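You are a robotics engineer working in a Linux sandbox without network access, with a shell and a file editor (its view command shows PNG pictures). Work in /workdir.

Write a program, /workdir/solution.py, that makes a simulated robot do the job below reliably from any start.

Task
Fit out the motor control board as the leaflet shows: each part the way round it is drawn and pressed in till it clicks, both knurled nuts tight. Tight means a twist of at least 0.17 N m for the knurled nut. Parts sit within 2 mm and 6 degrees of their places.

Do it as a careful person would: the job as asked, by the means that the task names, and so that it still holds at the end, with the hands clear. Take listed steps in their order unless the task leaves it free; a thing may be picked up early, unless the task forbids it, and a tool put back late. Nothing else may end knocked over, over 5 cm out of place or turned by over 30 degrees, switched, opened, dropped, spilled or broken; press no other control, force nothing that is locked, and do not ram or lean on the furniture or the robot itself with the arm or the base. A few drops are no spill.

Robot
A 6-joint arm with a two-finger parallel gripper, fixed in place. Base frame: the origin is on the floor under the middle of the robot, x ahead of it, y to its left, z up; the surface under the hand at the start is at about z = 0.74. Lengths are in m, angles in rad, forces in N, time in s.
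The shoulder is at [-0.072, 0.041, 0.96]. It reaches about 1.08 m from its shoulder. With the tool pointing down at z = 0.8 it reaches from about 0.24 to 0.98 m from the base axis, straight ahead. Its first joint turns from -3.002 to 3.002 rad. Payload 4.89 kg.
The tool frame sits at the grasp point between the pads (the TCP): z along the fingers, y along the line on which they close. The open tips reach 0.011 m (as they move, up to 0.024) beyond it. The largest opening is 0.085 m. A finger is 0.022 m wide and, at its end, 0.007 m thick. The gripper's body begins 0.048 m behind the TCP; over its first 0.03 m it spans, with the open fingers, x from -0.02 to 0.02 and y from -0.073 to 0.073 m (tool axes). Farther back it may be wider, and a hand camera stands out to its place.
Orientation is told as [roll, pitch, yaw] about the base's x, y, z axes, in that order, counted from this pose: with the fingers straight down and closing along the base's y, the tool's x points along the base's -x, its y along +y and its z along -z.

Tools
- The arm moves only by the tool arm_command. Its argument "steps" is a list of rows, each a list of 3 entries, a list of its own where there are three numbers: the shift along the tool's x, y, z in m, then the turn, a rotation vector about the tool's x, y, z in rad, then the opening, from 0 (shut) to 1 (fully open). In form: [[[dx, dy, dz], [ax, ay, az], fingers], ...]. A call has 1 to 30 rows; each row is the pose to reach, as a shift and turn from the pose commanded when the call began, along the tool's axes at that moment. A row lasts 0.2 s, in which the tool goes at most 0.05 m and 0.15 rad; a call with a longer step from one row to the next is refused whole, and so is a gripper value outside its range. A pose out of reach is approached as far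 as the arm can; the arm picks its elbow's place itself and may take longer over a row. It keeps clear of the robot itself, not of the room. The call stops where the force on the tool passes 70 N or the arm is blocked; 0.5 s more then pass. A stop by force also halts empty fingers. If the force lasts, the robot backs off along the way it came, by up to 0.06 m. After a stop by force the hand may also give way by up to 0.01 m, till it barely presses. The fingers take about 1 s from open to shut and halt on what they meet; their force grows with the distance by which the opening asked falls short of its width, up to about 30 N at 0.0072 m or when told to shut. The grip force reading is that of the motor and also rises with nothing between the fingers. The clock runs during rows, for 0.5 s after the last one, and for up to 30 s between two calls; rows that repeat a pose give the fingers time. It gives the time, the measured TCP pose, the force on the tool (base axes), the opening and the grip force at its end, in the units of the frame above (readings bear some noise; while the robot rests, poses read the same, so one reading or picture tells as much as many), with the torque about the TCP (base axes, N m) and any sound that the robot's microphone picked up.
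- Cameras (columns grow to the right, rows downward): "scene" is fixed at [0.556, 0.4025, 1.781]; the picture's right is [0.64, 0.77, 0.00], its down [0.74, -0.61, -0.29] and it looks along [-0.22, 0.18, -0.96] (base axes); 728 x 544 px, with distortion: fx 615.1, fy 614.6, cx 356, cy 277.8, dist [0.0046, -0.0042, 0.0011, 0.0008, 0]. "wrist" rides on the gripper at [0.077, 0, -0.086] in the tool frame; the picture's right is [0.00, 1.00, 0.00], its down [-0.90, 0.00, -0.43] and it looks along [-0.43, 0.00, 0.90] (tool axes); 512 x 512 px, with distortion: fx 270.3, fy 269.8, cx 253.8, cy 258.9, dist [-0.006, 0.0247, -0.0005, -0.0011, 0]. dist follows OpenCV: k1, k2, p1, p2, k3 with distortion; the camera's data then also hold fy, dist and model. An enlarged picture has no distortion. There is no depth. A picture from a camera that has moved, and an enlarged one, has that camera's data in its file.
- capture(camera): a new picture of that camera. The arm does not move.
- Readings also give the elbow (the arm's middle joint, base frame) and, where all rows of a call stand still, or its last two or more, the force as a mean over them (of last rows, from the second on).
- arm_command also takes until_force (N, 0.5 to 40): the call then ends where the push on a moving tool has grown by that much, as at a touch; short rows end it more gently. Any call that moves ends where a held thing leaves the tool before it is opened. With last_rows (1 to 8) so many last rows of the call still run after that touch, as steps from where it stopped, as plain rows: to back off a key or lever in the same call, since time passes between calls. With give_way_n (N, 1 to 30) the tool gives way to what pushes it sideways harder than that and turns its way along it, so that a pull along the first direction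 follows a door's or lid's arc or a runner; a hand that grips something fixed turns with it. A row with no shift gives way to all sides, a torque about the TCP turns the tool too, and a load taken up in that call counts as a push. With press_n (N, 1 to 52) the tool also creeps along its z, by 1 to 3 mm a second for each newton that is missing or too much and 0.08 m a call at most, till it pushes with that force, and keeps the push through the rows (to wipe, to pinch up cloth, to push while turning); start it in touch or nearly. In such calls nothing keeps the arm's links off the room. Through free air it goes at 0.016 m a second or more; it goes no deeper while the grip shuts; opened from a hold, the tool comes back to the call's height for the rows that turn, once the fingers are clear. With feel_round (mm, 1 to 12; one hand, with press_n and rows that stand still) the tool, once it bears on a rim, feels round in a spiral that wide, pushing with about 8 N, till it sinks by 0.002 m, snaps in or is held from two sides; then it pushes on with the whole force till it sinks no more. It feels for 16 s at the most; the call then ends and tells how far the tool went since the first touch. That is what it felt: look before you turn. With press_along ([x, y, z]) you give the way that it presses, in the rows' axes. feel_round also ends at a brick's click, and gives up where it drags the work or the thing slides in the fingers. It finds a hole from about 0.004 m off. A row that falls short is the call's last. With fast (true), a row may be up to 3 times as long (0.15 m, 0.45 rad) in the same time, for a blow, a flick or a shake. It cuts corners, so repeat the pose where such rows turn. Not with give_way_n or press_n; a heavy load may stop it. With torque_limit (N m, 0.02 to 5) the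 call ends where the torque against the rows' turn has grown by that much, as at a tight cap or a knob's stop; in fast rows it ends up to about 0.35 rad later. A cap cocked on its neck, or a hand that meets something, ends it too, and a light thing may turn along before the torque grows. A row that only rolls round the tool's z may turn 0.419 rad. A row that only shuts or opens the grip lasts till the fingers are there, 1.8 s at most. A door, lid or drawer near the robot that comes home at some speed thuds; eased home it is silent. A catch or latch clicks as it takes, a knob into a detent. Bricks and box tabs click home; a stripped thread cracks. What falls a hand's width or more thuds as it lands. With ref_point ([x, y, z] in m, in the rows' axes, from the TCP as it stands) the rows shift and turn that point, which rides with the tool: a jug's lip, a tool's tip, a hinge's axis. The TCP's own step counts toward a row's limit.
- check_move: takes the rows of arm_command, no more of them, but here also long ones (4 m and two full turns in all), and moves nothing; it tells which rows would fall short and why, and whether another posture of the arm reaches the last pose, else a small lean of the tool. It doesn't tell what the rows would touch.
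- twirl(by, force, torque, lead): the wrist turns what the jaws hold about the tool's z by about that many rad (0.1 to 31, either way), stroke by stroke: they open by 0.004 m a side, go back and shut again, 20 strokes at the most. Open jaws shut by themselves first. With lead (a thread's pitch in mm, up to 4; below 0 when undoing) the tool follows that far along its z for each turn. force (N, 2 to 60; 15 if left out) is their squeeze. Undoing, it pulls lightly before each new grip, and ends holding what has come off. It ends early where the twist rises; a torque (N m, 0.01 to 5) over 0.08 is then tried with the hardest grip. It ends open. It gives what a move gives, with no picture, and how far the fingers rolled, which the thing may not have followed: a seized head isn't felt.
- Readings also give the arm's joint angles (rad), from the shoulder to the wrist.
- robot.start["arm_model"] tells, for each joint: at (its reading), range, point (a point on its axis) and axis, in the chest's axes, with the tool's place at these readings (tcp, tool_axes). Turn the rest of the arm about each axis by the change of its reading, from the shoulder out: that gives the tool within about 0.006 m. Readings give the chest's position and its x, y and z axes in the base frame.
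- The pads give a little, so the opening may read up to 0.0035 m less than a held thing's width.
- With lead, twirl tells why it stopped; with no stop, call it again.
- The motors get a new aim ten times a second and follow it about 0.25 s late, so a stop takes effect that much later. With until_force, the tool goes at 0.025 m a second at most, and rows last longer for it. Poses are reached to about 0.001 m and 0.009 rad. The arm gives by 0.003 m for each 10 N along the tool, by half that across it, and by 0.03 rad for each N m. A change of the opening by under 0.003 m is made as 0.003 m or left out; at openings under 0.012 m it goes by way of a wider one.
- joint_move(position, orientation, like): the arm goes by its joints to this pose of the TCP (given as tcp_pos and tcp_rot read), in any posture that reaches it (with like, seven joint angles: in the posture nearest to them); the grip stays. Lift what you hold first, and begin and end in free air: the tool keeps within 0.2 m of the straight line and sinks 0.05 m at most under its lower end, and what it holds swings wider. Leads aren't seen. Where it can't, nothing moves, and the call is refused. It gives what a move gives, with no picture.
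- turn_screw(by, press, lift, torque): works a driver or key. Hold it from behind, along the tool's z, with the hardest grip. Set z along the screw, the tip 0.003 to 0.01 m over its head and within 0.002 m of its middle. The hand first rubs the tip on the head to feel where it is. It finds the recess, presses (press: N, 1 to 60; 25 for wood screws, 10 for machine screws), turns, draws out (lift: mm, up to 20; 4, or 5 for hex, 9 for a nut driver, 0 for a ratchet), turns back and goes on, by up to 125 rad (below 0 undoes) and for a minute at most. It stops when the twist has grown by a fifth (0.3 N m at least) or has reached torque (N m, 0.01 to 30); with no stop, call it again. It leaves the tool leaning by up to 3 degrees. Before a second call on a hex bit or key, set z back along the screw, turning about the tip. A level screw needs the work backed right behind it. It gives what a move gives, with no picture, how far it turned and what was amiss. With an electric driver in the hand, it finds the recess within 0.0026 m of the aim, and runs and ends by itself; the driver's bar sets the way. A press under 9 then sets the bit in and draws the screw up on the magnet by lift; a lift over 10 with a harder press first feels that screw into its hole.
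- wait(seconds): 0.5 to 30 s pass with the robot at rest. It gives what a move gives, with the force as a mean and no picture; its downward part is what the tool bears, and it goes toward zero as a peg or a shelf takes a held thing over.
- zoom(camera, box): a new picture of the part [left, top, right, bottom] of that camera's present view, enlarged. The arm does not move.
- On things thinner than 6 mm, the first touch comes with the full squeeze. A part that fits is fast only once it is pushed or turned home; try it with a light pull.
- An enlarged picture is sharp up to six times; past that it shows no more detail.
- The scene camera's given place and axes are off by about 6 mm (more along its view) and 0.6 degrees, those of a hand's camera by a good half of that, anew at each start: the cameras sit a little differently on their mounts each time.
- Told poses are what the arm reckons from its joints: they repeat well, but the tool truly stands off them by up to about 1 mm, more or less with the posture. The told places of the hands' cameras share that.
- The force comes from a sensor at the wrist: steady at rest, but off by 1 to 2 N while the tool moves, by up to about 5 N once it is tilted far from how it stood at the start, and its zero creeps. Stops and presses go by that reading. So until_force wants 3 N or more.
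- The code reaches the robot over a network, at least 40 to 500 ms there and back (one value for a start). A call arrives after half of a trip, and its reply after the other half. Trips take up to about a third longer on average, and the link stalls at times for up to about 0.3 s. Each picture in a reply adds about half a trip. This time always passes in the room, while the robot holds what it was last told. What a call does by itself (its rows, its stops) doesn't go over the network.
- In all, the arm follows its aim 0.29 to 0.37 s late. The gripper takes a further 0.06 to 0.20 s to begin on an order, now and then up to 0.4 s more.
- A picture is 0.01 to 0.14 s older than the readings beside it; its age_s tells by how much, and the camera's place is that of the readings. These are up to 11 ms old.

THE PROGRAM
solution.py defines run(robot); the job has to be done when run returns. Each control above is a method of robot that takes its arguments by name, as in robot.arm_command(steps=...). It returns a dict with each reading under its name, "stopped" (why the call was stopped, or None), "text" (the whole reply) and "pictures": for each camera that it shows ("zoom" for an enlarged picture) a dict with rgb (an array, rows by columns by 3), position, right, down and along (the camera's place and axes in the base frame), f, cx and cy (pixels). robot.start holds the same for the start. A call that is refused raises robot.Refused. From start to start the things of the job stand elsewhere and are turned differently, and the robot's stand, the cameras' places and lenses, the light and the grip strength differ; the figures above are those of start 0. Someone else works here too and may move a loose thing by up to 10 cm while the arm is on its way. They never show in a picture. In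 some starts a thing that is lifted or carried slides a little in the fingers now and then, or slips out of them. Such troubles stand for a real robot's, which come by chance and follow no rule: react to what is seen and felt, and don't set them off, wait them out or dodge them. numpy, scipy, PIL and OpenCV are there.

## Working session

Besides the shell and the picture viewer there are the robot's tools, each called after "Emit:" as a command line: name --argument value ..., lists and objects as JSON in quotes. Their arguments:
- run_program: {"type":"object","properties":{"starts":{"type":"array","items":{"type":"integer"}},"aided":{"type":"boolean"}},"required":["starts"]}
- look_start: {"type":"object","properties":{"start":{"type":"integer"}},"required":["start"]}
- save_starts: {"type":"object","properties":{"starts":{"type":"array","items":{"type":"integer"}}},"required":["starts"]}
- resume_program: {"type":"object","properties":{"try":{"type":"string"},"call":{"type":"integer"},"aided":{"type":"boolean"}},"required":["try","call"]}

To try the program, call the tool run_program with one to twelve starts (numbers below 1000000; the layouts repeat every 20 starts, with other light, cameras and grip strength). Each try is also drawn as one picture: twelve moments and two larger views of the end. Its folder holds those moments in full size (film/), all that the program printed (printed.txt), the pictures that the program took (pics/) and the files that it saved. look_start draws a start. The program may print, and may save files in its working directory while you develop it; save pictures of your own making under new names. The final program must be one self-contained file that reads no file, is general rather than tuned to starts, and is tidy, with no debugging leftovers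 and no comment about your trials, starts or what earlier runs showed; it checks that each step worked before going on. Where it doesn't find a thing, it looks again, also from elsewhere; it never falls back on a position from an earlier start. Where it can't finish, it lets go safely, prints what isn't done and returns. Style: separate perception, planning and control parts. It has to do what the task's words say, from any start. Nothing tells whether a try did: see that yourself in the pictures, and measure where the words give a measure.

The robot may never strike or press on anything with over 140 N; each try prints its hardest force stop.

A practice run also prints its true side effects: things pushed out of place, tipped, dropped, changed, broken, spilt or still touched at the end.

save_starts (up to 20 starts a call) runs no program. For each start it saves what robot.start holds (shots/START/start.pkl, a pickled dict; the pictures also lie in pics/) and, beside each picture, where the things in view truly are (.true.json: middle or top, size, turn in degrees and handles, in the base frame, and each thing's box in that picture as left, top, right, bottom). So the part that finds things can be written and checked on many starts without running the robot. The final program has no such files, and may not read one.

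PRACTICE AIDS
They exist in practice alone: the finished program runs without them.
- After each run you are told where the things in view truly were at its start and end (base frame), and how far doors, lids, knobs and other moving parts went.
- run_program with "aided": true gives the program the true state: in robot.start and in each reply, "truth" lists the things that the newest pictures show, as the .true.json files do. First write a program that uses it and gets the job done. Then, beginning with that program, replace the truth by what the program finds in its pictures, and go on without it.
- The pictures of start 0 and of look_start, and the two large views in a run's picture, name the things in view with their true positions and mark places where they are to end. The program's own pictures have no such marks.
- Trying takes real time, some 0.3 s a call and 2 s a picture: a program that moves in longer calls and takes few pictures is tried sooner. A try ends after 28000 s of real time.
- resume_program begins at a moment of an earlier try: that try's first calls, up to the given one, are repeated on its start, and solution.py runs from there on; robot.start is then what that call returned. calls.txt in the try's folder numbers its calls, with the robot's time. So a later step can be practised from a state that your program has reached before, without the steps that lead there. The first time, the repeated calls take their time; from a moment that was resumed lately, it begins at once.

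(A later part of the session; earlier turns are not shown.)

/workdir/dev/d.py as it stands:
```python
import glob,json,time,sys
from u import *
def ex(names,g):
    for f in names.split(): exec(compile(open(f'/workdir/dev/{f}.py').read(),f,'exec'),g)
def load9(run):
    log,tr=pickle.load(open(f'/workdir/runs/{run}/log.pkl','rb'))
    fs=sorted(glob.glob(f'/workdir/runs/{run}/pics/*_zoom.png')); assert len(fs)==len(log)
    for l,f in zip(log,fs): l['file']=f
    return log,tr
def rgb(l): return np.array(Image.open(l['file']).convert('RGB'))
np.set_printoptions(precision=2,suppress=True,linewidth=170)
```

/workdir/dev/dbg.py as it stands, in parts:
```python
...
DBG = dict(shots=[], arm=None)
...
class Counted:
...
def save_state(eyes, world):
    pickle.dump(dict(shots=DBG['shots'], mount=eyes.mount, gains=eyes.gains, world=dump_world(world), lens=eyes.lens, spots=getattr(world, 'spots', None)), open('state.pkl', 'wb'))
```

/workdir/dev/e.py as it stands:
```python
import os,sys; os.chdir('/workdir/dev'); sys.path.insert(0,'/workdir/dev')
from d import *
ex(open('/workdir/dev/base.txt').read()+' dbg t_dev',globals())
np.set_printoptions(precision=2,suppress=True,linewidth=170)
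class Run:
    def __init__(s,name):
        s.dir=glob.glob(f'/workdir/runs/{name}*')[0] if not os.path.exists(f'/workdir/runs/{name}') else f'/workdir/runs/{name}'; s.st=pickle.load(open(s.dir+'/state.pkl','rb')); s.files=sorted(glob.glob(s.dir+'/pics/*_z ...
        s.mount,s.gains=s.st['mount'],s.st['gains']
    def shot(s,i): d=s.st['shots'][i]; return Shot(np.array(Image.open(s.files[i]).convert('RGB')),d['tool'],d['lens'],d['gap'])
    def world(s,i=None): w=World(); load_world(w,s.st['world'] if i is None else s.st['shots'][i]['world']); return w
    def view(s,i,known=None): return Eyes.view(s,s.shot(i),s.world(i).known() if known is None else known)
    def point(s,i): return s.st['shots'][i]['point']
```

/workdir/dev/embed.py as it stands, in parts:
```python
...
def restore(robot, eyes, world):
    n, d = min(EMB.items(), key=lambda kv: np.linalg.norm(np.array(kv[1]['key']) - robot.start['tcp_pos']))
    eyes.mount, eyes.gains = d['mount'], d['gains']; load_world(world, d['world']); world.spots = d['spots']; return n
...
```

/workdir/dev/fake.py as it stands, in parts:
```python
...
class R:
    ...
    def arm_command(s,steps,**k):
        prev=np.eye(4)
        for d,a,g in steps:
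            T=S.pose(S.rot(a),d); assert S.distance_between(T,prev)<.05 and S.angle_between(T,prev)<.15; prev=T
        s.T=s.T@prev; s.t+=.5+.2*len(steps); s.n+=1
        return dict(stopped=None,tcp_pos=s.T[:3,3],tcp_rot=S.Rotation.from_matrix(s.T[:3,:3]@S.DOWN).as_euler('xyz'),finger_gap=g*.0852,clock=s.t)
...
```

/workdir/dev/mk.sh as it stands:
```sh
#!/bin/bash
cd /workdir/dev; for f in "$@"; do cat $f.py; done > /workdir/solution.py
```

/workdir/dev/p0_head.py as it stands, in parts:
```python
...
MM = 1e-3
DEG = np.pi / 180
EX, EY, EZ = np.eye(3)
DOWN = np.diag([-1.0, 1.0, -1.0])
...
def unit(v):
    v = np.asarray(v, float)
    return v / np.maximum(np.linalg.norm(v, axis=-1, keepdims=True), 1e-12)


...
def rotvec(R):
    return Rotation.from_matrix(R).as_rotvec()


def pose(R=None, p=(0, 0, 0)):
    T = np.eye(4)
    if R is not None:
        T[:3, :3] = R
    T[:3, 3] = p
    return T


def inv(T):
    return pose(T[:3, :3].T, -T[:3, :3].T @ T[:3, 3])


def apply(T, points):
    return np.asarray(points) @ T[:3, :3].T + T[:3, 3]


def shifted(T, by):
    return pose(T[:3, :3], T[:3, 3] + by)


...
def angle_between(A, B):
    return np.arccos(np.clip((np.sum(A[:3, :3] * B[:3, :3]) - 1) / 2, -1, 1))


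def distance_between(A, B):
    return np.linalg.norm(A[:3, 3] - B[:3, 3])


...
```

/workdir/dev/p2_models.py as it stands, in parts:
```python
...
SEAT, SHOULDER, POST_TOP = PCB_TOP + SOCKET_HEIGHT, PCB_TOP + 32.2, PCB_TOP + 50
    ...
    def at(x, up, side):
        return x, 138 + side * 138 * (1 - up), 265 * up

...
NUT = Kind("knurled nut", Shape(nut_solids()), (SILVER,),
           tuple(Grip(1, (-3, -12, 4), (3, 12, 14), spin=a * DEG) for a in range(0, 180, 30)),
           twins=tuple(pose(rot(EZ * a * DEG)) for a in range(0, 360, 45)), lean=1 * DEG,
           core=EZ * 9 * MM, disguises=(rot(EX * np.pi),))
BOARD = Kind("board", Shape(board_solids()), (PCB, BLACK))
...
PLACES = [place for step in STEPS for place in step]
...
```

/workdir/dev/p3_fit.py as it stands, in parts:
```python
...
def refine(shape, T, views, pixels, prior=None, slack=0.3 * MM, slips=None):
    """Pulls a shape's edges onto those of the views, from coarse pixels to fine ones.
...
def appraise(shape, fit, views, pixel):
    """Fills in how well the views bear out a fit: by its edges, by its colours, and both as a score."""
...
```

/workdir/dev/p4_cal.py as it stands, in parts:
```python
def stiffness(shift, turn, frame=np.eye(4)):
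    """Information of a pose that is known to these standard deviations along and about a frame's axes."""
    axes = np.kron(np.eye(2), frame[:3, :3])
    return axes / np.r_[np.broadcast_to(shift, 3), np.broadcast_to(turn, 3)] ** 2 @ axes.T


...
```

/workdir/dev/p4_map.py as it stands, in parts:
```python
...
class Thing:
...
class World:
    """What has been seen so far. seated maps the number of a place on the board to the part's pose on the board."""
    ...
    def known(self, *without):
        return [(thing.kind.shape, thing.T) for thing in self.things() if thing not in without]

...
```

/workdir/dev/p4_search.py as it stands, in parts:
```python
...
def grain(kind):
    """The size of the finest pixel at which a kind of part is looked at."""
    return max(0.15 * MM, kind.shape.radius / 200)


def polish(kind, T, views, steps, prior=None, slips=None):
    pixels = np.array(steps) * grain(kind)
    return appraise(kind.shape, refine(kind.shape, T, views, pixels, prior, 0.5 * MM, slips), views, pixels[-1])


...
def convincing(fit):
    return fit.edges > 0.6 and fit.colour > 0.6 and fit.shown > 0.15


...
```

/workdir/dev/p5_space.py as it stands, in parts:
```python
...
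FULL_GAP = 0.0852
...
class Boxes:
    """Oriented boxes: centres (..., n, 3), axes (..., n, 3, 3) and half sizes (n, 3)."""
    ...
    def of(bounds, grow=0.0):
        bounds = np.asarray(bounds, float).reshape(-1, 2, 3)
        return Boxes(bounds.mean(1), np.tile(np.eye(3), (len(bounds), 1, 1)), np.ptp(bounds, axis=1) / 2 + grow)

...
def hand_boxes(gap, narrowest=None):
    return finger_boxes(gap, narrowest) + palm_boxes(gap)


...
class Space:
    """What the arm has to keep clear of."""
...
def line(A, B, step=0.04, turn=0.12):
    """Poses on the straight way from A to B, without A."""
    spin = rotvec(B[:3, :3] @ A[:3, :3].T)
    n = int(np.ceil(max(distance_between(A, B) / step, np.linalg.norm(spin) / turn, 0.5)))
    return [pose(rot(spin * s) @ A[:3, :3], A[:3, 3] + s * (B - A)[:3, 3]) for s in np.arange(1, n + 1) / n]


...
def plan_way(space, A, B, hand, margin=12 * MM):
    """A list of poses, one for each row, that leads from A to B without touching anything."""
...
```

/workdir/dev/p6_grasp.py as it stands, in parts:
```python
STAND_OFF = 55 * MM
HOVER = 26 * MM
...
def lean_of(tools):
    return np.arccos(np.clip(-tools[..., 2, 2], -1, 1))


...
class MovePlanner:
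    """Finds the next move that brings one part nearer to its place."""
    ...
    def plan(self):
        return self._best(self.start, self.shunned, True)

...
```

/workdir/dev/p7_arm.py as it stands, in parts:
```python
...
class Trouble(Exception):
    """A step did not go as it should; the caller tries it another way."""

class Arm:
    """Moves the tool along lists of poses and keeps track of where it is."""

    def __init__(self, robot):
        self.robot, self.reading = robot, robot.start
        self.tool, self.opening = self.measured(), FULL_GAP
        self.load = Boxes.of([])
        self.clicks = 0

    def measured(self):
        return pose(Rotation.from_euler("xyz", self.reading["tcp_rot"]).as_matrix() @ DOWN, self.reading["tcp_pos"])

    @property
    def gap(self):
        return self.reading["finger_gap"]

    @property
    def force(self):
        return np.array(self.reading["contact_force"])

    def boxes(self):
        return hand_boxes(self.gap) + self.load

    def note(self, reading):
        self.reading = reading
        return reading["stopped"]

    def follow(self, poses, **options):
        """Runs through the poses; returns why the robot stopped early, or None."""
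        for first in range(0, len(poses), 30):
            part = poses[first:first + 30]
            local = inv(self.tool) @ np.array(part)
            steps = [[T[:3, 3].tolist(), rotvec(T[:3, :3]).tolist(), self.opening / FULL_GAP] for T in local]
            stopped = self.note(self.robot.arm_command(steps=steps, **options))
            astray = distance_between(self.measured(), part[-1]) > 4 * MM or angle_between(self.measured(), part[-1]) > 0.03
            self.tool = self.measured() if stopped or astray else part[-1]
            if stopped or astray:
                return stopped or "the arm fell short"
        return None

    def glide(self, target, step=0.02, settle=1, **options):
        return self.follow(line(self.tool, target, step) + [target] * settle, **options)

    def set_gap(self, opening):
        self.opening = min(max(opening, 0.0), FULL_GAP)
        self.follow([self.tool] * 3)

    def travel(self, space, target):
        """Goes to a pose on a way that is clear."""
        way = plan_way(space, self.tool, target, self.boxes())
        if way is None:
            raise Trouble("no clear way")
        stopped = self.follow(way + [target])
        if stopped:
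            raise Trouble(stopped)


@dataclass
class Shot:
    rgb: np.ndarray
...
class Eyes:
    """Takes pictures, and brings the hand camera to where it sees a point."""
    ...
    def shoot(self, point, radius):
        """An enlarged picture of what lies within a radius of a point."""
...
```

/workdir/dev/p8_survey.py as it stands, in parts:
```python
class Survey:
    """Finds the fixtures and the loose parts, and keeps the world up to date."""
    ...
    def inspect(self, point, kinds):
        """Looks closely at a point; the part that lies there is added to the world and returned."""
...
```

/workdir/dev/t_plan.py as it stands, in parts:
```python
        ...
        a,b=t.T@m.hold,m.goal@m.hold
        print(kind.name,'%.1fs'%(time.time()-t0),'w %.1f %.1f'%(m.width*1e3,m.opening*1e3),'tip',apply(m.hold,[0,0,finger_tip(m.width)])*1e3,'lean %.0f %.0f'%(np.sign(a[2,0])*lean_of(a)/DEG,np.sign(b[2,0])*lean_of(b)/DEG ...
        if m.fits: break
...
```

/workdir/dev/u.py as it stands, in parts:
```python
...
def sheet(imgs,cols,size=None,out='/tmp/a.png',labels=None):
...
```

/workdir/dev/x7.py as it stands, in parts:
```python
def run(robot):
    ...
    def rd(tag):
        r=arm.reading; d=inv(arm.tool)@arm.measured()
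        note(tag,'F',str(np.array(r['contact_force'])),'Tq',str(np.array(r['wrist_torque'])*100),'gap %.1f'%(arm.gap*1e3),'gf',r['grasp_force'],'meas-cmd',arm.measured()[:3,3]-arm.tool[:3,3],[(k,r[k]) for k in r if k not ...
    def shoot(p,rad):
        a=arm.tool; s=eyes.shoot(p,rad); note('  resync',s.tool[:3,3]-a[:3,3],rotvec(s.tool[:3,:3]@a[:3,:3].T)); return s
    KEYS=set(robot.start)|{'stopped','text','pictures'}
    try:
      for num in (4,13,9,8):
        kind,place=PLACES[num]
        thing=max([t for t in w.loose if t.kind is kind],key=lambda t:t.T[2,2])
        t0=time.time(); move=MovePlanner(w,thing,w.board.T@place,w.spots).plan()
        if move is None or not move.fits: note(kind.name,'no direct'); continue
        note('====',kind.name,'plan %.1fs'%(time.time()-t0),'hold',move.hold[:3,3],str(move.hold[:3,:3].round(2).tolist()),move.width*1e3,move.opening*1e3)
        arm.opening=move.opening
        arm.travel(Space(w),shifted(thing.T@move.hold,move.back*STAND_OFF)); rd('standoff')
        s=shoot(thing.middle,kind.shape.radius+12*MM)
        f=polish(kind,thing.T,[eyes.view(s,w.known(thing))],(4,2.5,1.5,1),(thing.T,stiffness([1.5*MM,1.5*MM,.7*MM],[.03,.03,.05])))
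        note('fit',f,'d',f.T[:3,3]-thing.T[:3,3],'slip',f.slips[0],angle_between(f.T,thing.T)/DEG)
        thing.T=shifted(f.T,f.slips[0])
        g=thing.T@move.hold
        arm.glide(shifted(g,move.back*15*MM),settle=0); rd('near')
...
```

View /workdir/runs/012_start9/film.png

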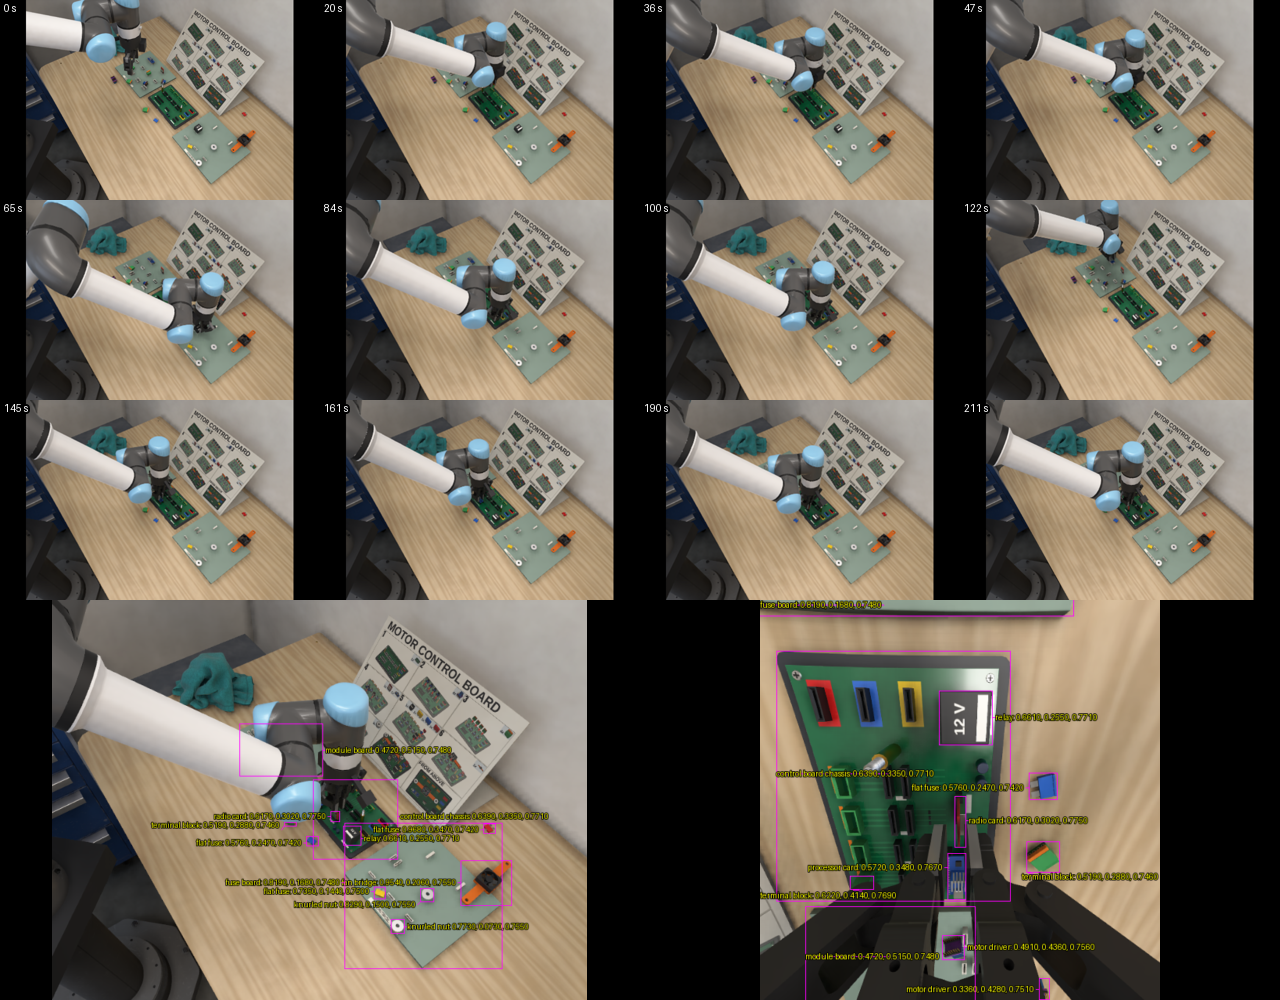

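```bash
cd /workdir/runs/012_start9; sed -e 's/\[("joints allow[^)]*)\]//; s/("joints allow[^)]*)//; s/(.mean force.[^)]*),//; s/ None$//' notes.txt | tail -n +91 | grep -v -E " lift | near | standoff | shut " | cut -c1-150; cat > /tmp/s.py <<'E'
exec(open('/workdir/dev/e.py').read())
r=Run('012_start9')
sheet([gam(cv2.resize(r.shot(i).rgb,(320,320)),.8) for i in (0,1,3,5,6,7, 8,11,13,15, 16,19,21,23, 24,27,29,30,31)],5)
E
OMP_NUM_THREADS=1 python3 /tmp/s.py
```

```text
[p14 c78 t96] in 0.5 F [-4.  -1.1 14.2] Tq [-13.   6.   4.] gap 26.0 gf 25.60 meas-cmd [-0.3 -0.2  1.5] 
[p14 c79 t97] in 0.5 F [-4.3 -3.5 16.2] Tq [-16.   8.   5.] gap 26.0 gf 25.50 meas-cmd [-0.3 -0.2  2.5] 
[p14 c80 t98] in 0.5 F [-5.  -3.6 18.4] Tq [-16.   9.   5.] gap 26.0 gf 25.70 meas-cmd [-0.3 -0.2  3.5] 
[p14 c81 t99] in 0.5 F [-5.3 -3.7 20.8] Tq [-17.  15.   5.] gap 26.0 gf 25.60 meas-cmd [0. 0. 0.] 
[p14 c82 t100] in -0.9 F [-7.1 -3.8 27.9] Tq [-12.  14.   4.] gap 26.0 gf 25.30 meas-cmd [0. 0. 0.] 
[p14 c83 t101] in -6.5 F [-6.9 -4.1 28.2] Tq [-12.  14.   4.] gap 26.0 gf 25.70 meas-cmd [ 0.2 -0.5 -0.5] 
[p14 c84 t102] in -7.2 F [-7.5 -3.7 28.3] Tq [-11.  17.   4.] gap 26.0 gf 25.90 meas-cmd [ 0.2 -0.6 -0.2] 
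[p14 c85 t103] in -8.3 F [-7.2 -3.8 28.4] Tq [-8. 18.  3.] gap 26.0 gf 25.60 meas-cmd [ 0.4 -0.6 -0.3] 
[p14 c86 t104] in -9.6 F [-6.9 -3.7 28.4] Tq [-9. 20.  3.] gap 26.0 gf 25.40 meas-cmd [ 0.4 -0.7 -0.6] 
[p14 c87 t105] in -10.6 F [-6.3 -3.8 27.8] Tq [-5. 27.  7.] gap 26.0 gf 26.00 meas-cmd [ 0.4 -0.7 -0.6] 
[p14 c88 t106] in -11.6 F [-6.3 -3.8 28.2] Tq [ 2. 27.  3.] gap 26.0 gf 26.20 meas-cmd [ 0.7 -0.6 -0.6] 
[p14 c89 t107] in -12.5 F [-6.9 -3.7 28.1] Tq [-3. 19.  3.] gap 26.0 gf 25.70 meas-cmd [ 0.6 -0.7 -0.5] 
[p14 c90 t108] in -13.1 F [-4.  -6.  27.9] Tq [-7. 17.  5.] gap 26.0 gf 25.80 meas-cmd [ 0.5 -0.6 -0.1] 
[p14 c91 t110] relax F [ 0.5 -2.9  1.1] Tq [ -4. -10.   4.] gap 26.0 gf 26.40 meas-cmd [0. 0. 0.] 
[p15 c92 t110]   resync [ 0.4 -0.4 -0.2] [-1.2 -1.6  0.9]
[p15 c92 t110] seated fit(s2.16 c0.88 e0.26 sh1.29 [660.5 254.1 753.2] tilt 10) in tool d [-1.4  0.4 -4.5] [   8.9 -175.8   40. ] sd [0.1 0.1 0.1 4.3 
[p15 c93 t112] open F [-0.3  0.1  0.3] Tq [-1. -4.  0.] gap 30.4 gf 0.00 meas-cmd [-0.6  1.4 -0. ] [ ]
[p16 c95 t114]   resync [-0.3  1.2 -0.1] [-1.7  8.2  0.2]
[p16 c95 t114] ==== processor card plan 0.2s hold [ 1.5  0.  30.2] [[1.0, 0.0, 0.0], [0.0, -1.0, 0.0], [0.0, 0.0, -1.0]] 12.00 22.00
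[p17 c97 t118]   resync [1.1 1.  0.4] [ 2.8  3.7 -0. ]
[p17 c97 t118] fit fit(s4.95 c1.81 e0.76 sh1.05 [489.7 593.9 757.1] tilt 1) d [ 0.7 -0.1  0.5] slip [ 0.1 -0.   0.3] 0.71
[p17 c99 t122] down F [-0.1  0.   0.7] Tq [-1.  1.  1.] gap 21.6 gf 0.00 meas-cmd [-0.1 -0.3  1. ] 
[p18 c100 t122]   resync [ 0.4 -0.5  0.8] [-1.3 -1.2 -0.3]
[p19 c102 t124]   resync [-0.3 -0.   0.3] [ 2.2 -8.5  0.1]
[p19 c108 t131] up F [-0.3 -0.5 -0.6] Tq [ 6. -3. -1.] gap 12.1 gf 25.70 meas-cmd [-0.2  0.3  0.1] 
[p20 c109 t131]   resync [ 0.5 -0.  -0.2] [-0.6 -0.6 -0.2]
[p20 c109 t131] held fit(s4.44 c1.72 e0.77 sh0.80 [490.  593.9 791.3] tilt 0) in tool d [-1.   0.1  2. ] [-11.1 -22.9   1.5] sd [0.1 0.1 0.2 4.2 4.2 2
[p20 c110 t135] hover F [-0.5  0.1  0.1] Tq [-1. -5.  2.] gap 12.1 gf 25.80 meas-cmd [-1.4  0.1 -0.8] [ ]
[p21 c111 t135]   resync [-0.6 -0.1 -0.9] [ 1.1  5.  -1.6]
[p21 c111 t135] hover fit(s4.45 c1.55 e0.80 sh0.80 [572.  347.1 787.2] tilt 0) in tool d [-0.  -0.1  0.2] [5.2 0.6 3.2] sd [0.1 0.1 0.3 5.3 5.2 3. ]
[p21 c111 t135] board fit(s4.16 c2.75 e0.92 sh0.18 [639.4 334.1 739.6] tilt 0) d at place [ 0.2 -0.2  0.1] [1.  1.2 0.9]
[p21 c112 t136] above F [-0.1  0.   0.4] Tq [ 0. -1.  1.] gap 12.1 gf 25.90 meas-cmd [-0.5  0.5  0.3] [ ]
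[p22 c113 t136]   resync [ 0.   0.4 -0.2] [ 3.1 -0.8 -5.8]
[p22 c113 t136] hover fit(s4.37 c1.48 e0.80 sh0.80 [573.  347.3 772.2] tilt 0) in tool d [ 0.1  0.  -0.1] [-0.7  0.2  0.1] sd [0.1 0.1 0.3 5.2 5.2 3. 
[p22 c113 t136] board fit(s4.14 c2.81 e0.93 sh0.15 [639.2 334.1 739.4] tilt 0) d at place [-0.1  0.  -0.1] [-0.7 -0.1 -0.1]
[p22 c114 t138] above F [ 0.   0.3 -0.1] Tq [-4. -1.  0.] gap 12.1 gf 26.30 meas-cmd [-0.1 -0.3  0.5] [ ]
[p22 c115 t139] in 9.4 F [0.3 0.  0. ] Tq [-1.  5.  1.] gap 12.1 gf 26.00 meas-cmd [-0.1 -0.1  0.4] 
[p22 c116 t140] in 8.5 F [0.4 0.5 0.6] Tq [-1.  0.  3.] gap 12.1 gf 25.90 meas-cmd [-0.2 -0.   0.5] 
[p22 c117 t141] in 8.0 F [2.7 0.8 1.4] Tq [12. -2.  1.] gap 12.1 gf 26.30 meas-cmd [-0.6  0.2  1. ] 
[p22 c118 t142] in 7.6 F [0.7 0.2 2.2] Tq [3. 1. 1.] gap 12.1 gf 25.70 meas-cmd [-0.3  0.3  1.6] 
[p22 c119 t144] in 6.9 F [ 0.2 -0.3  3.7] Tq [4. 4. 3.] gap 12.1 gf 25.80 meas-cmd [-0.3  0.2  1.9] 
[p22 c120 t144] in 6.6 F [ 0.1 -0.5  4.9] Tq [5. 8. 1.] gap 12.1 gf 26.30 meas-cmd [-0.3  0.2  2.6] 
[p22 c121 t146] in 6.0 F [-0.4 -0.6  7.2] Tq [ 2. 10.  3.] gap 12.1 gf 25.50 meas-cmd [-0.4  0.2  3. ] 
[p22 c122 t147] in 6.0 F [-0.7 -0.8  8. ] Tq [ 5. 10.  2.] gap 12.1 gf 25.80 meas-cmd [0. 0. 0.] 
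[p22 c123 t148] in 3.9 F [-2.5 -1.6 15.2] Tq [-1. 10.  2.] gap 12.1 gf 25.60 meas-cmd [-0.2  0.1  2.9] 
[p22 c124 t149] in 3.5 F [-2.5 -1.3 14.5] Tq [-2.  7.  2.] gap 12.1 gf 25.70 meas-cmd [-0.2  0.1  3.5] 
[p22 c125 t150] in 0.9 F [-1.4 -0.6 12.1] Tq [-7. 11.  2.] gap 12.1 gf 25.00 meas-cmd [ 0.1 -0.1  1.9] [, ('heard', 'snap')]
[p22 c126 t151] in 0.7 F [-2.1 -0.7 13.9] Tq [-5. 10.  0.] gap 12.1 gf 25.20 meas-cmd [ 0.1 -0.1  2.7] 
[p22 c127 t152] in 0.5 F [-2.7 -1.  16.5] Tq [-5. 13. -4.] gap 12.1 gf 25.70 meas-cmd [ 0.1 -0.1  3.5] 
[p22 c128 t153] in 0.4 F [-3.2 -1.1 18.9] Tq [-6. 13. -4.] gap 12.1 gf 26.10 meas-cmd [0. 0. 0.] 
[p22 c129 t154] in -2.6 F [-4.4 -2.5 23.4] Tq [-1. 18. -5.] gap 12.1 gf 25.00 meas-cmd [ 0.2 -0.4  2.4] 
[p22 c130 t155] in -2.7 F [-5.7 -2.  26.5] Tq [-2. 18.  1.] gap 12.1 gf 25.60 meas-cmd [ 0.2 -0.4  3.3] 
[p22 c131 t156] in -2.7 F [-6.1 -2.4 28.6] Tq [-1. 23. -3.] gap 12.1 gf 26.10 meas-cmd [0. 0. 0.] 
[p22 c132 t157] in -3.4 F [-5.8 -4.3 38.1] Tq [-1. 21.  3.] gap 12.1 gf 25.90 meas-cmd [0. 0. 0.] 
[p22 c133 t158] relax F [-2.9 -4.6 28.1] Tq [-10.  18.  -1.] gap 12.1 gf 25.70 meas-cmd [0. 0. 0.] 
[p23 c134 t158]   resync [ 0.5 -0.4 -0.2] [-0.5 -1.2 -0.6]
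[p23 c134 t158] seated fit(s4.11 c1.43 e0.76 sh0.74 [573.  346.7 761.7] tilt 0) in tool d [-0.3 -0.  -4.1] [  0.5 -10.2  -1.3] sd [0.1 0.1 0.2 4.4 4.4
[p23 c135 t161] open F [0.3 0.1 0.5] Tq [-1.  5.  1.] gap 17.2 gf 0.00 meas-cmd [-0.6  0.4  0.1] [ ]
[p24 c137 t163]   resync [ 0.5 -0.3 -0. ] [-0.3 -2.4  0.7]
[p24 c137 t163] ==== radio card plan 0.1s hold [-0.   0.1 34. ] [[1.0, 0.0, 0.0], [0.0, -1.0, 0.0], [0.0, 0.0, -1.0]] 5.20 15.20
[p25 c139 t166]   resync [-0.2  0.   0.4] [ 3.6 -2.4 -0.5]
[p25 c139 t166] fit fit(s4.36 c1.38 e0.94 sh0.45 [558.6 522.1 756.5] tilt 0) d [-0.1  0.3  0.1] slip [-0.  0.  0.] 0.16
[p25 c141 t170] down F [-0.6  0.1  0.5] Tq [-2. -7.  1.] gap 14.3 gf 0.00 meas-cmd [-0.1 -0.1  0.7] 
[p26 c142 t170]   resync [ 0.6 -0.1  0.2] [-0.  -1.6  0.3]
[p27 c144 t172]   resync [0. 0. 0.] [0. 0. 0.]
[p27 c150 t179] up F [-0.2 -0.2 -0.5] Tq [ 2. -1. -2.] gap 5.3 gf 23.80 meas-cmd [-0.5 -0.1  0. ] 
[p28 c151 t179]   resync [-0.1 -0.3 -0.1] [-0.2 -0.2  0.1]
[p28 c151 t179] held fit(s4.45 c1.69 e0.94 sh0.40 [559.  521.8 792.1] tilt 1) in tool d [-0.2 -0.  -0.4] [15.8 -0.5  5.6] sd [0.3 0.3 0.8 5.  4.5 3.8]
[p28 c152 t183] hover F [-0.1  0.   0.2] Tq [-1. -2.  1.] gap 5.3 gf 23.60 meas-cmd [-0.6  0.7 -0.4] [ ]
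[p29 c153 t183]   resync [-0.1  0.4 -0.4] [ 1.6  4.8 -2.2]
[p29 c153 t183] hover fit(s4.10 c0.75 e0.95 sh0.41 [617.7 302.2 787.5] tilt 0) in tool d [-0.  -0.1  0.3] [1.1 1.9 4.7] sd [0.3 0.3 0.8 5.3 5.  4. ]
[p29 c153 t183] board fit(s4.56 c2.78 e0.92 sh0.31 [639.4 334.1 739.8] tilt 0) d at place [ 0.2 -0.   0.2] [ 0.1 -0.4  0.5]
[p29 c154 t185] above F [-0.2  0.   0. ] Tq [-1. -1.  1.] gap 5.3 gf 23.70 meas-cmd [-0.5 -0.2  0.6] [ ]
[p30 c155 t185]   resync [ 0.1 -0.4  0.3] [ 1.8 -4.1  0.1]
[p30 c155 t185] hover fit(s3.88 c0.73 e0.90 sh0.41 [618.4 301.4 772.8] tilt 0) in tool d [ 0.  -0.1 -0. ] [ 2.1  0.9 -0.3] sd [0.3 0.3 0.8 5.4 5.2 3.1
[p30 c155 t185] board fit(s4.44 c2.74 e0.93 sh0.27 [639.3 334.2 739.6] tilt 0) d at place [-0.   0.  -0.1] [-0.3  1.3  0.5]
[p30 c156 t186] above F [-0.1 -0.1  0.1] Tq [ 1. -2.  0.] gap 5.3 gf 23.80 meas-cmd [-0.6 -0.1 -0.3] [ ]
[p30 c157 t188] in 8.6 F [-0.3  0.1 -0.1] Tq [-2. -3.  1.] gap 5.3 gf 23.50 meas-cmd [-0.6 -0.3 -0.4] 
[p30 c158 t189] in 8.1 F [-2.  -1.8  1.3] Tq [-13.   8.   2.] gap 5.3 gf 23.90 meas-cmd [-0.9 -0.5  0.1] 
[p30 c159 t190] in 7.3 F [-2.6 -2.5  1.8] Tq [-26.  14.   2.] gap 5.3 gf 23.70 meas-cmd [-1.2 -0.4  0.3] 
[p30 c160 t191] in 6.4 F [-3. -3.  2.] Tq [-15.  10.   3.] gap 5.3 gf 23.70 meas-cmd [-1.6 -0.3  0.4] 
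[p30 c161 t192] in 6.2 F [-3.2 -1.2  2.7] Tq [-9. 13.  2.] gap 5.3 gf 23.80 meas-cmd [-1.6 -0.4  1.2] 
[p30 c162 t193] in 5.9 F [-3.2 -3.5  4.7] Tq [-16.  13.   2.] gap 5.3 gf 23.90 meas-cmd [-1.4 -0.1  1.9] 
[p30 c163 t194] in 4.9 F [-3.8 -1.7  6. ] Tq [-12.   8.   2.] gap 5.3 gf 23.80 meas-cmd [-1.1 -0.4  1.9] 
[p30 c164 t195] in 4.6 F [-2.1 -3.3  6.4] Tq [-12.   1.   2.] gap 5.3 gf 24.00 meas-cmd [-1.3 -0.3  2.6] 
[p30 c165 t196] in 3.9 F [-4.2 -4.   8.3] Tq [-13.  13.   3.] gap 5.3 gf 23.50 meas-cmd [-1.1 -0.5  2.9] 
[p30 c166 t197] in 3.7 F [-2.6 -3.6  9. ] Tq [-16.   9.   2.] gap 5.3 gf 24.00 meas-cmd [-1.3 -0.5  3.7] 
[p30 c167 t198] in 1.7 F [-2.6 -3.8  7.4] Tq [-12.   4.   1.] gap 5.3 gf 24.10 meas-cmd [-1.3 -0.6  2.7] [, ('heard', 'snap')]
[p30 c168 t199] in 0.9 F [-4.3 -4.2  8.4] Tq [-15.  13.   2.] gap 5.3 gf 23.60 meas-cmd [-1.1 -0.4  2.9] 
[p30 c169 t200] in 0.8 F [-2.9 -4.   9.5] Tq [-13.  12.   3.] gap 5.3 gf 24.10 meas-cmd [0. 0. 0.] 
[p30 c170 t201] in 0.5 F [-9.  -6.1 21.3] Tq [-23.  38.   4.] gap 5.3 gf 24.10 meas-cmd [0. 0. 0.] 
[p30 c171 t202] in -1.9 F [-12.4  -9.7  27.9] Tq [-30.  41.   4.] gap 5.5 gf 23.70 meas-cmd [-1.  -0.6  3.1] 
[p30 c172 t203] in -1.9 F [-12.7  -9.4  28.6] Tq [-31.  43.   3.] gap 5.3 gf 23.70 meas-cmd [0. 0. 0.] 
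[p30 c173 t204] in -7.5 F [-15.7 -12.1  29.1] Tq [-37.  34.   5.] gap 5.5 gf 23.90 meas-cmd [-0.4 -1.5 -0.5] 
[p30 c174 t205] in -7.6 F [-16.2 -13.   31.9] Tq [-33.  39.   5.] gap 5.3 gf 23.90 meas-cmd [-0.4 -1.5  0.4] 
[p30 c175 t207] relax F [-11.6 -11.5  14.1] Tq [-30.  25.   5.] gap 5.3 gf 23.30 meas-cmd [0. 0. 0.] 
[p31 c176 t207]   resync [ 0.6 -0.2 -0.1] [-1.1 -2.3  0.2]
[p31 c176 t207] seated fit(s2.05 c-0.12 e0.52 sh0.37 [617.1 301.3 752.5] tilt 3) in tool d [-1.7 -0.2  2.2] [-20.7 -42.2  58.4] sd [0.3 0.3 0.6 5.1 4.
[p31 c177 t209] open F [-0.2 -0.1  0.1] Tq [ 0. -2.  0.] gap 9.9 gf 0.00 meas-cmd [-0.8 -0.   0.3] [ ]
[p32 c179 t211]   resync [ 0.3  0.1 -0.3] [-1.  -0.7  0.6]
```

View /tmp/a.png

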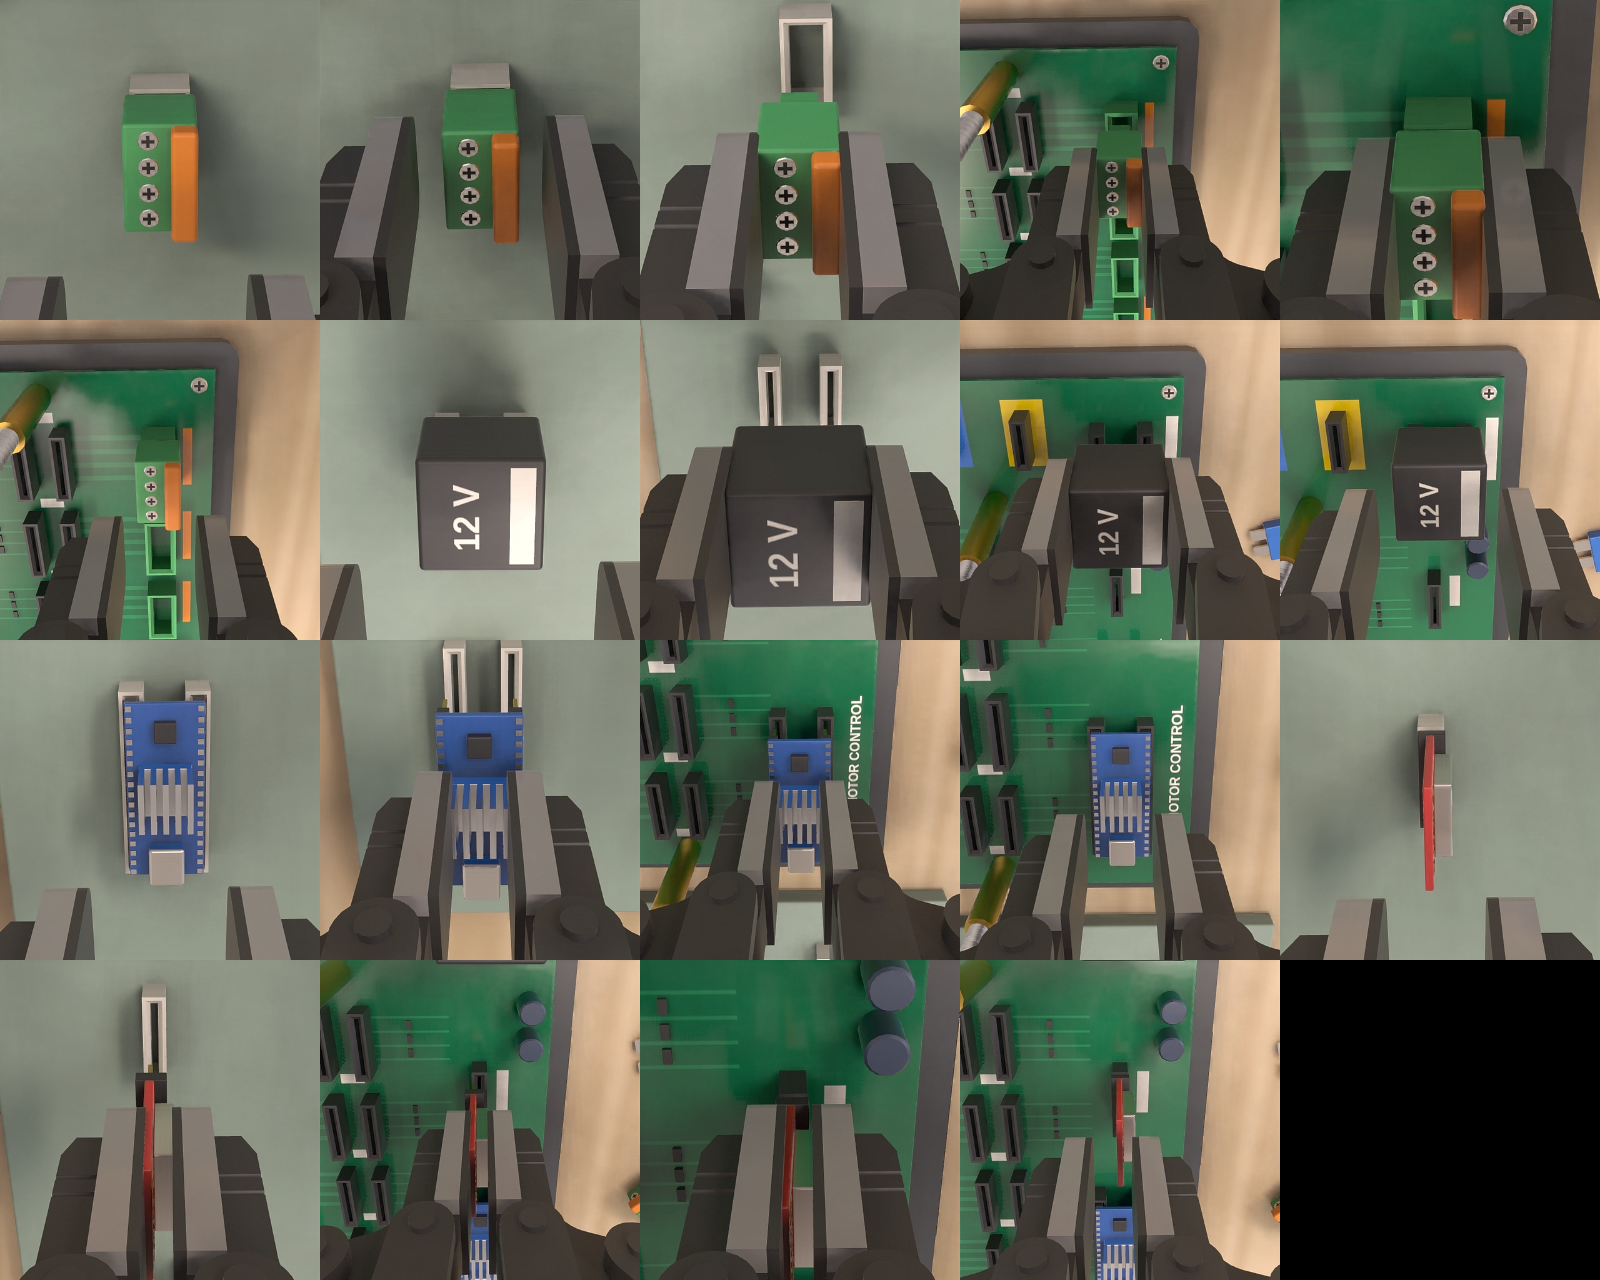

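```bash
cd /workdir/dev; grep -h -m2 "changed by as much" /workdir/runs/0*/texts.txt 2>/dev/null | head -2 | cut -c1-500; python3 - <<'E'
s=open('p7_arm.py').read()
a=s.index('class Arm:'); b=s.index('@dataclass\nclass Shot')
s=s[:a]+'''class Arm:
    """Moves the tool along lists of poses. tool is where it would stand if nothing pushed on it."""
    GIVE = 0.4 * MM

    def __init__(self, robot):
        self.robot, self.reading = robot, robot.start
        self.tool, self.opening = self.measured(), FULL_GAP
        self.load = Boxes.of([])
        self.sounds = []

    def measured(self):
        return pose(Rotation.from_euler("xyz", self.reading["tcp_rot"]).as_matrix() @ DOWN, self.reading["tcp_pos"])

    @property
    def gap(self):
        return self.reading["finger_gap"]

    @property
    def force(self):
        return np.array(self.reading.get("mean force", self.reading["contact_force"]))

    def boxes(self):
        return hand_boxes(max(self.gap, self.opening)) + self.load

    def _note(self, reading):
        self.reading = reading
        self.sounds.append(str(reading.get("heard", "")))
        return reading["stopped"]

    def follow(self, poses, **options):
        """Runs through the poses; returns why the robot stopped early, or None."""
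        for first in range(0, len(poses), 30):
            part = poses[first:first + 30]
            local = inv(self.tool) @ np.array(part)
            steps = [[T[:3, 3].tolist(), rotvec(T[:3, :3]).tolist(), self.opening / FULL_GAP] for T in local]
            stopped = self._note(self.robot.arm_command(steps=steps, **options))
            self.tool = self.measured() if stopped else part[-1]
            if stopped:
                return stopped
        return None

    def glide(self, target, step=0.02, settle=1, **options):
        return self.follow(line(self.tool, target, step) + [target] * settle, **options)

    def shift(self, by, step=0.02, settle=0, **options):
        return self.glide(shifted(self.tool, by), step, settle, **options)

    def feel(self, target, force=4.0):
        """Goes slowly to a pose, more slowly at the end; tells whether it touched something on the way."""
        way = (target - self.tool)[:3, 3]
        near = shifted(target, -unit(way) * min(6 * MM, np.linalg.norm(way)))
        return bool(self.follow(line(self.tool, near, 4 * MM, 0.03) + line(near, target, 1 * MM), until_force=force))

    def set_gap(self, opening):
        self.opening = min(max(opening, 0.0), FULL_GAP)
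        self.follow([self.tool] * 3)

    def twirl(self, **options):
        self._note(self.robot.twirl(**options))
        self.tool, self.opening = self.measured(), self.gap
        return self.reading["text"]

    def travel(self, space, target):
        """Goes to a pose on a way that is clear."""
        way = plan_way(space, self.tool, target, self.boxes())
        if way is None:
            raise Trouble("no clear way")
        stopped = self.follow(way + [target])
        if stopped or distance_between(self.measured(), target) > 4 * MM or angle_between(self.measured(), target) > 0.03:
            self.tool = self.measured()
            raise Trouble(stopped or "the arm fell short")


'''+s[b:]
open('p7_arm.py','w').write(s)
E
cat > p9_hand.py <<'E'


class Hand:
    """Takes a part, watches how it sits in the jaws, and lets it go. held is its pose in the tool's frame."""

    def __init__(self, arm, eyes, world):
        self.arm, self.eyes, self.world = arm, eyes, world
        self.kind, self.held, self.width = None, None, 0.0

    @property
    def part(self):
        return self.arm.tool @ self.held

    def take(self, thing, move):
        arm = self.arm
        arm.opening = move.opening
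        arm.travel(Space(self.world), shifted(thing.T @ move.hold, move.back * STAND_OFF))
        self._sight(thing)
        for short in (8 * MM, 0):
            target = thing.T @ move.hold
            if arm.feel(shifted(target, move.back * short), 5) and distance_between(arm.tool, target) > 2 * MM:
                arm.glide(shifted(target, move.back * STAND_OFF))
                raise Trouble("the fingers met something")
            if short:
                self._sight(thing)
        arm.set_gap(0)
        note('gripped', arm.gap * 1e3, move.width * 1e3, str(arm.force))
        if not -3.5 * MM < arm.gap - move.width < 2 * MM:
            arm.set_gap(move.opening)
            arm.shift(move.back * STAND_OFF)
            raise Trouble("the jaws did not close on the part")
        self.world.loose.remove(thing)
        self.kind, self.width = thing.kind, arm.gap
        self._hold(inv(move.hold))
        arm.shift(10 * MM * EZ, 3 * MM)
        arm.shift(15 * MM * EZ)

    def _sight(self, thing):
        """Makes sure that a part lies as it is thought to, and corrects its pose."""
        kind = thing.kind
        view = self.eyes.view(self.eyes.shoot(thing.middle, kind.shape.radius + 12 * MM), self.world.known(thing))
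        fit = polish(kind, thing.T, [view], (4, 2.5, 1.5, 1), (thing.T, stiffness(np.array([1.5, 1.5, 0.5]) * MM, 0.04)))
        seen = shifted(fit.T, fit.slips[0])
        note('sight', fit, (seen - thing.T)[:3, 3], angle_between(seen, thing.T) / DEG)
        if not convincing(fit):
            raise Trouble("the part does not lie as it did")
        thing.T = seen

    def _hold(self, held):
        self.held = held
        self.arm.load = Boxes.of(self.kind.shape.boxes).at(held)

    def watch(self, radius):
        """Takes a picture of the held part, corrects its pose in the jaws, and returns the shot."""
        kind = self.kind
        shot = self.eyes.shoot(apply(self.part, kind.shape.middle * [1, 1, 0]), radius)
        views, T = [self.eyes.view(shot, self.world.known())], self.part
        prior = T, stiffness(np.array([0.8, 0.4, 0.8]) * MM, [0.02, 0.08, 0.02], shot.tool)
        pixels = np.array([4, 2.5, 1.5, 1]) * grain(kind)
        fit = appraise(kind.shape, refine(kind.shape, T, views, pixels, prior, 1e-6), views, pixels[-1])
        held = inv(shot.tool) @ fit.T
        note('watch', fit, (held - self.held)[:3, 3], rotvec(held[:3, :3] @ self.held[:3, :3].T))
        self._hold(held)
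        return shot

    def carry(self, T):
        self.arm.travel(Space(self.world), T @ inv(self.held))

    def unload(self, rest):
        """Backs off till the force on the tool is about what it was in free air."""
        for _ in range(3):
            push = self.arm.force - rest
            if np.linalg.norm(push) < 1.2:
                break
            self.arm.shift(push * [0.4, 0.4, 0.9] * Arm.GIVE, settle=2)

    def let_go(self, spare=5 * MM):
        self.arm.set_gap(self.width + spare)
        self.kind, self.arm.load = None, Boxes.of([])

    def set_down(self, goal):
        arm, kind = self.arm, self.kind
        self.carry(shifted(goal, HOVER * EZ))
        self.watch(kind.shape.radius + 12 * MM)
        arm.glide(shifted(goal, 6 * MM * EZ) @ inv(self.held), settle=2)
        rest = arm.force
        touched = arm.feel(shifted(goal, -3 * MM * EZ) @ inv(self.held), 3)
        note('down', touched, (self.part - goal)[:3, 3], str(arm.force - rest))
        arm.follow([arm.tool] * 2)
        self.unload(rest)
        note('unloaded', (self.part - goal)[:3, 3], str(arm.force - rest))
        self.let_go(8 * MM)
        self.world.loose.append(Thing(kind, goal))
        arm.shift(35 * MM * unit(EZ - arm.tool[:3, 2]), 8 * MM)
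        return self.world.loose[-1]


class Fitter:
    """Puts the held part into its place on the board."""

    def __init__(self, arm, eyes, world, hand):
        self.arm, self.eyes, self.world, self.hand = arm, eyes, world, hand

    def line_up(self, place, entry):
        """Brings the part to just above its place, by what the camera shows of both."""
        hand, board = self.hand, self.world.board
        hand.carry(shifted(board.T @ place, HOVER * EZ))
        for _ in range(4):
            shot = hand.watch(max(50 * MM, hand.kind.shape.radius + 15 * MM))
            views = [self.eyes.view(shot, self.world.known(board) + [(hand.kind.shape, hand.part)])]
            fit = refine(BOARD.shape, board.T, views, np.array([1, 0.6, 0.4, 0.25]) * MM,
                         (board.T, stiffness(1.5 * MM, 0.004)), 1e-6)
            appraise(BOARD.shape, fit, views, 0.25 * MM)
            note('board', fit, (fit.T @ place - board.T @ place)[:3, 3])
            board.T = fit.T
            above = shifted(board.T @ place, (entry + 4 * MM) * EZ)
            off = distance_between(above, hand.part)
            self.arm.glide(above @ inv(hand.held), 8 * MM, settle=2)
            if off < 2 * MM:
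                return

    def height(self, place):
        return (self.arm.measured() @ self.hand.held - self.world.board.T @ place)[2, 3]

    def press(self, place, most=32):
        """Pushes down harder and harder, yielding sideways, till the part clicks."""
        arm = self.arm
        rest, heard = arm.force, len(arm.sounds)
        arm.feel(self.world.board.T @ place @ inv(self.hand.held), 3)
        for _ in range(24):
            push = arm.force - rest
            note('  press', self.height(place) * 1e3, str(push), arm.sounds[-1])
            if "snap" in "".join(arm.sounds[heard:]) or push[2] > most or self.height(place) < -3 * MM:
                break
            arm.shift(push * [0.35, 0.35, 0] * Arm.GIVE - 1.3 * MM * EZ, settle=2)
        self.hand.unload(rest)
        return "snap" in "".join(arm.sounds[heard:])
E
cat > x8.py <<'E'
def run(robot):
    robot=Counted(robot); arm=Arm(robot); DBG['arm']=arm; w=World(); eyes=Eyes(robot,arm,w); n=restore(robot,eyes,w)
    hand=Hand(arm,eyes,w); fitter=Fitter(arm,eyes,w,hand); sv=Survey(arm,eyes,w)
    try:
      for num in {5:(14,15,16),7:(14,15,16)}.get(n,(0,1,4,5,10,11,12,13)):
        kind,place=PLACES[num]
        thing=max([t for t in w.loose if t.kind is kind],key=lambda t:t.T[2,2] if num!=1 else -t.T[2,2])
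        for k in range(4):
          try:
            t0=time.time(); move=MovePlanner(w,thing,w.board.T@place,w.spots).plan()
            if move is None: note(kind.name,'no plan'); break
            a,b=thing.T@move.hold,move.goal@move.hold
            note('====',kind.name,'plan %.1fs'%(time.time()-t0),'lean %.0f %.0f'%(np.sign(a[2,0])*lean_of(a)/DEG,np.sign(b[2,0])*lean_of(b)/DEG),move.fits,move.width*1e3,move.opening*1e3,move.cost)
            hand.take(thing,move)
            if not move.fits: thing=hand.set_down(move.goal); continue
            goal=inv(w.board.T)@move.goal
            entry=(POST_TOP if num>=14 else SEAT)*MM-place[2,3]-kind.shape.low[2]
            fitter.line_up(goal,entry)
            if num<14: note('click',fitter.press(goal))
            else:
                rest=arm.force; t=arm.feel(shifted(w.board.T@goal,-2*MM*EZ)@inv(hand.held),3); note('touch',t,fitter.height(goal)*1e3,str(arm.force-rest))
                arm.follow([arm.tool]*2); hand.unload(rest); note('unl',fitter.height(goal)*1e3,str(arm.force-rest)); hand.watch(50*MM)
                if kind is NUT:
                    for j in range(5):
                        txt=arm.twirl(by=25,force=15,torque=.22,lead=1.); note('twirl',fitter.height(goal)*1e3,str(arm.force-rest),txt.replace('\n',' / '))
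                        eyes.shoot(apply(w.board.T@goal,EZ*.01),.03)
                        if 'twist' in txt or 'torque' in txt.replace('wrist_torque',''): break
            hand.let_go(); arm.shift(40*MM*EZ); eyes.shoot(apply(w.board.T@goal,kind.shape.middle),50*MM); w.seated[num]=goal
            break
          except Trouble as e:
            note('TROUBLE',str(e))
            if hand.kind: raise
            w.loose.remove(thing); thing=sv.inspect(thing.middle,[kind])
            if thing is None: break
    finally: save_state(eyes,w)
E
./mk.sh $(cat base.txt) p9_hand dbg st x8
```

```text
(no output)
```

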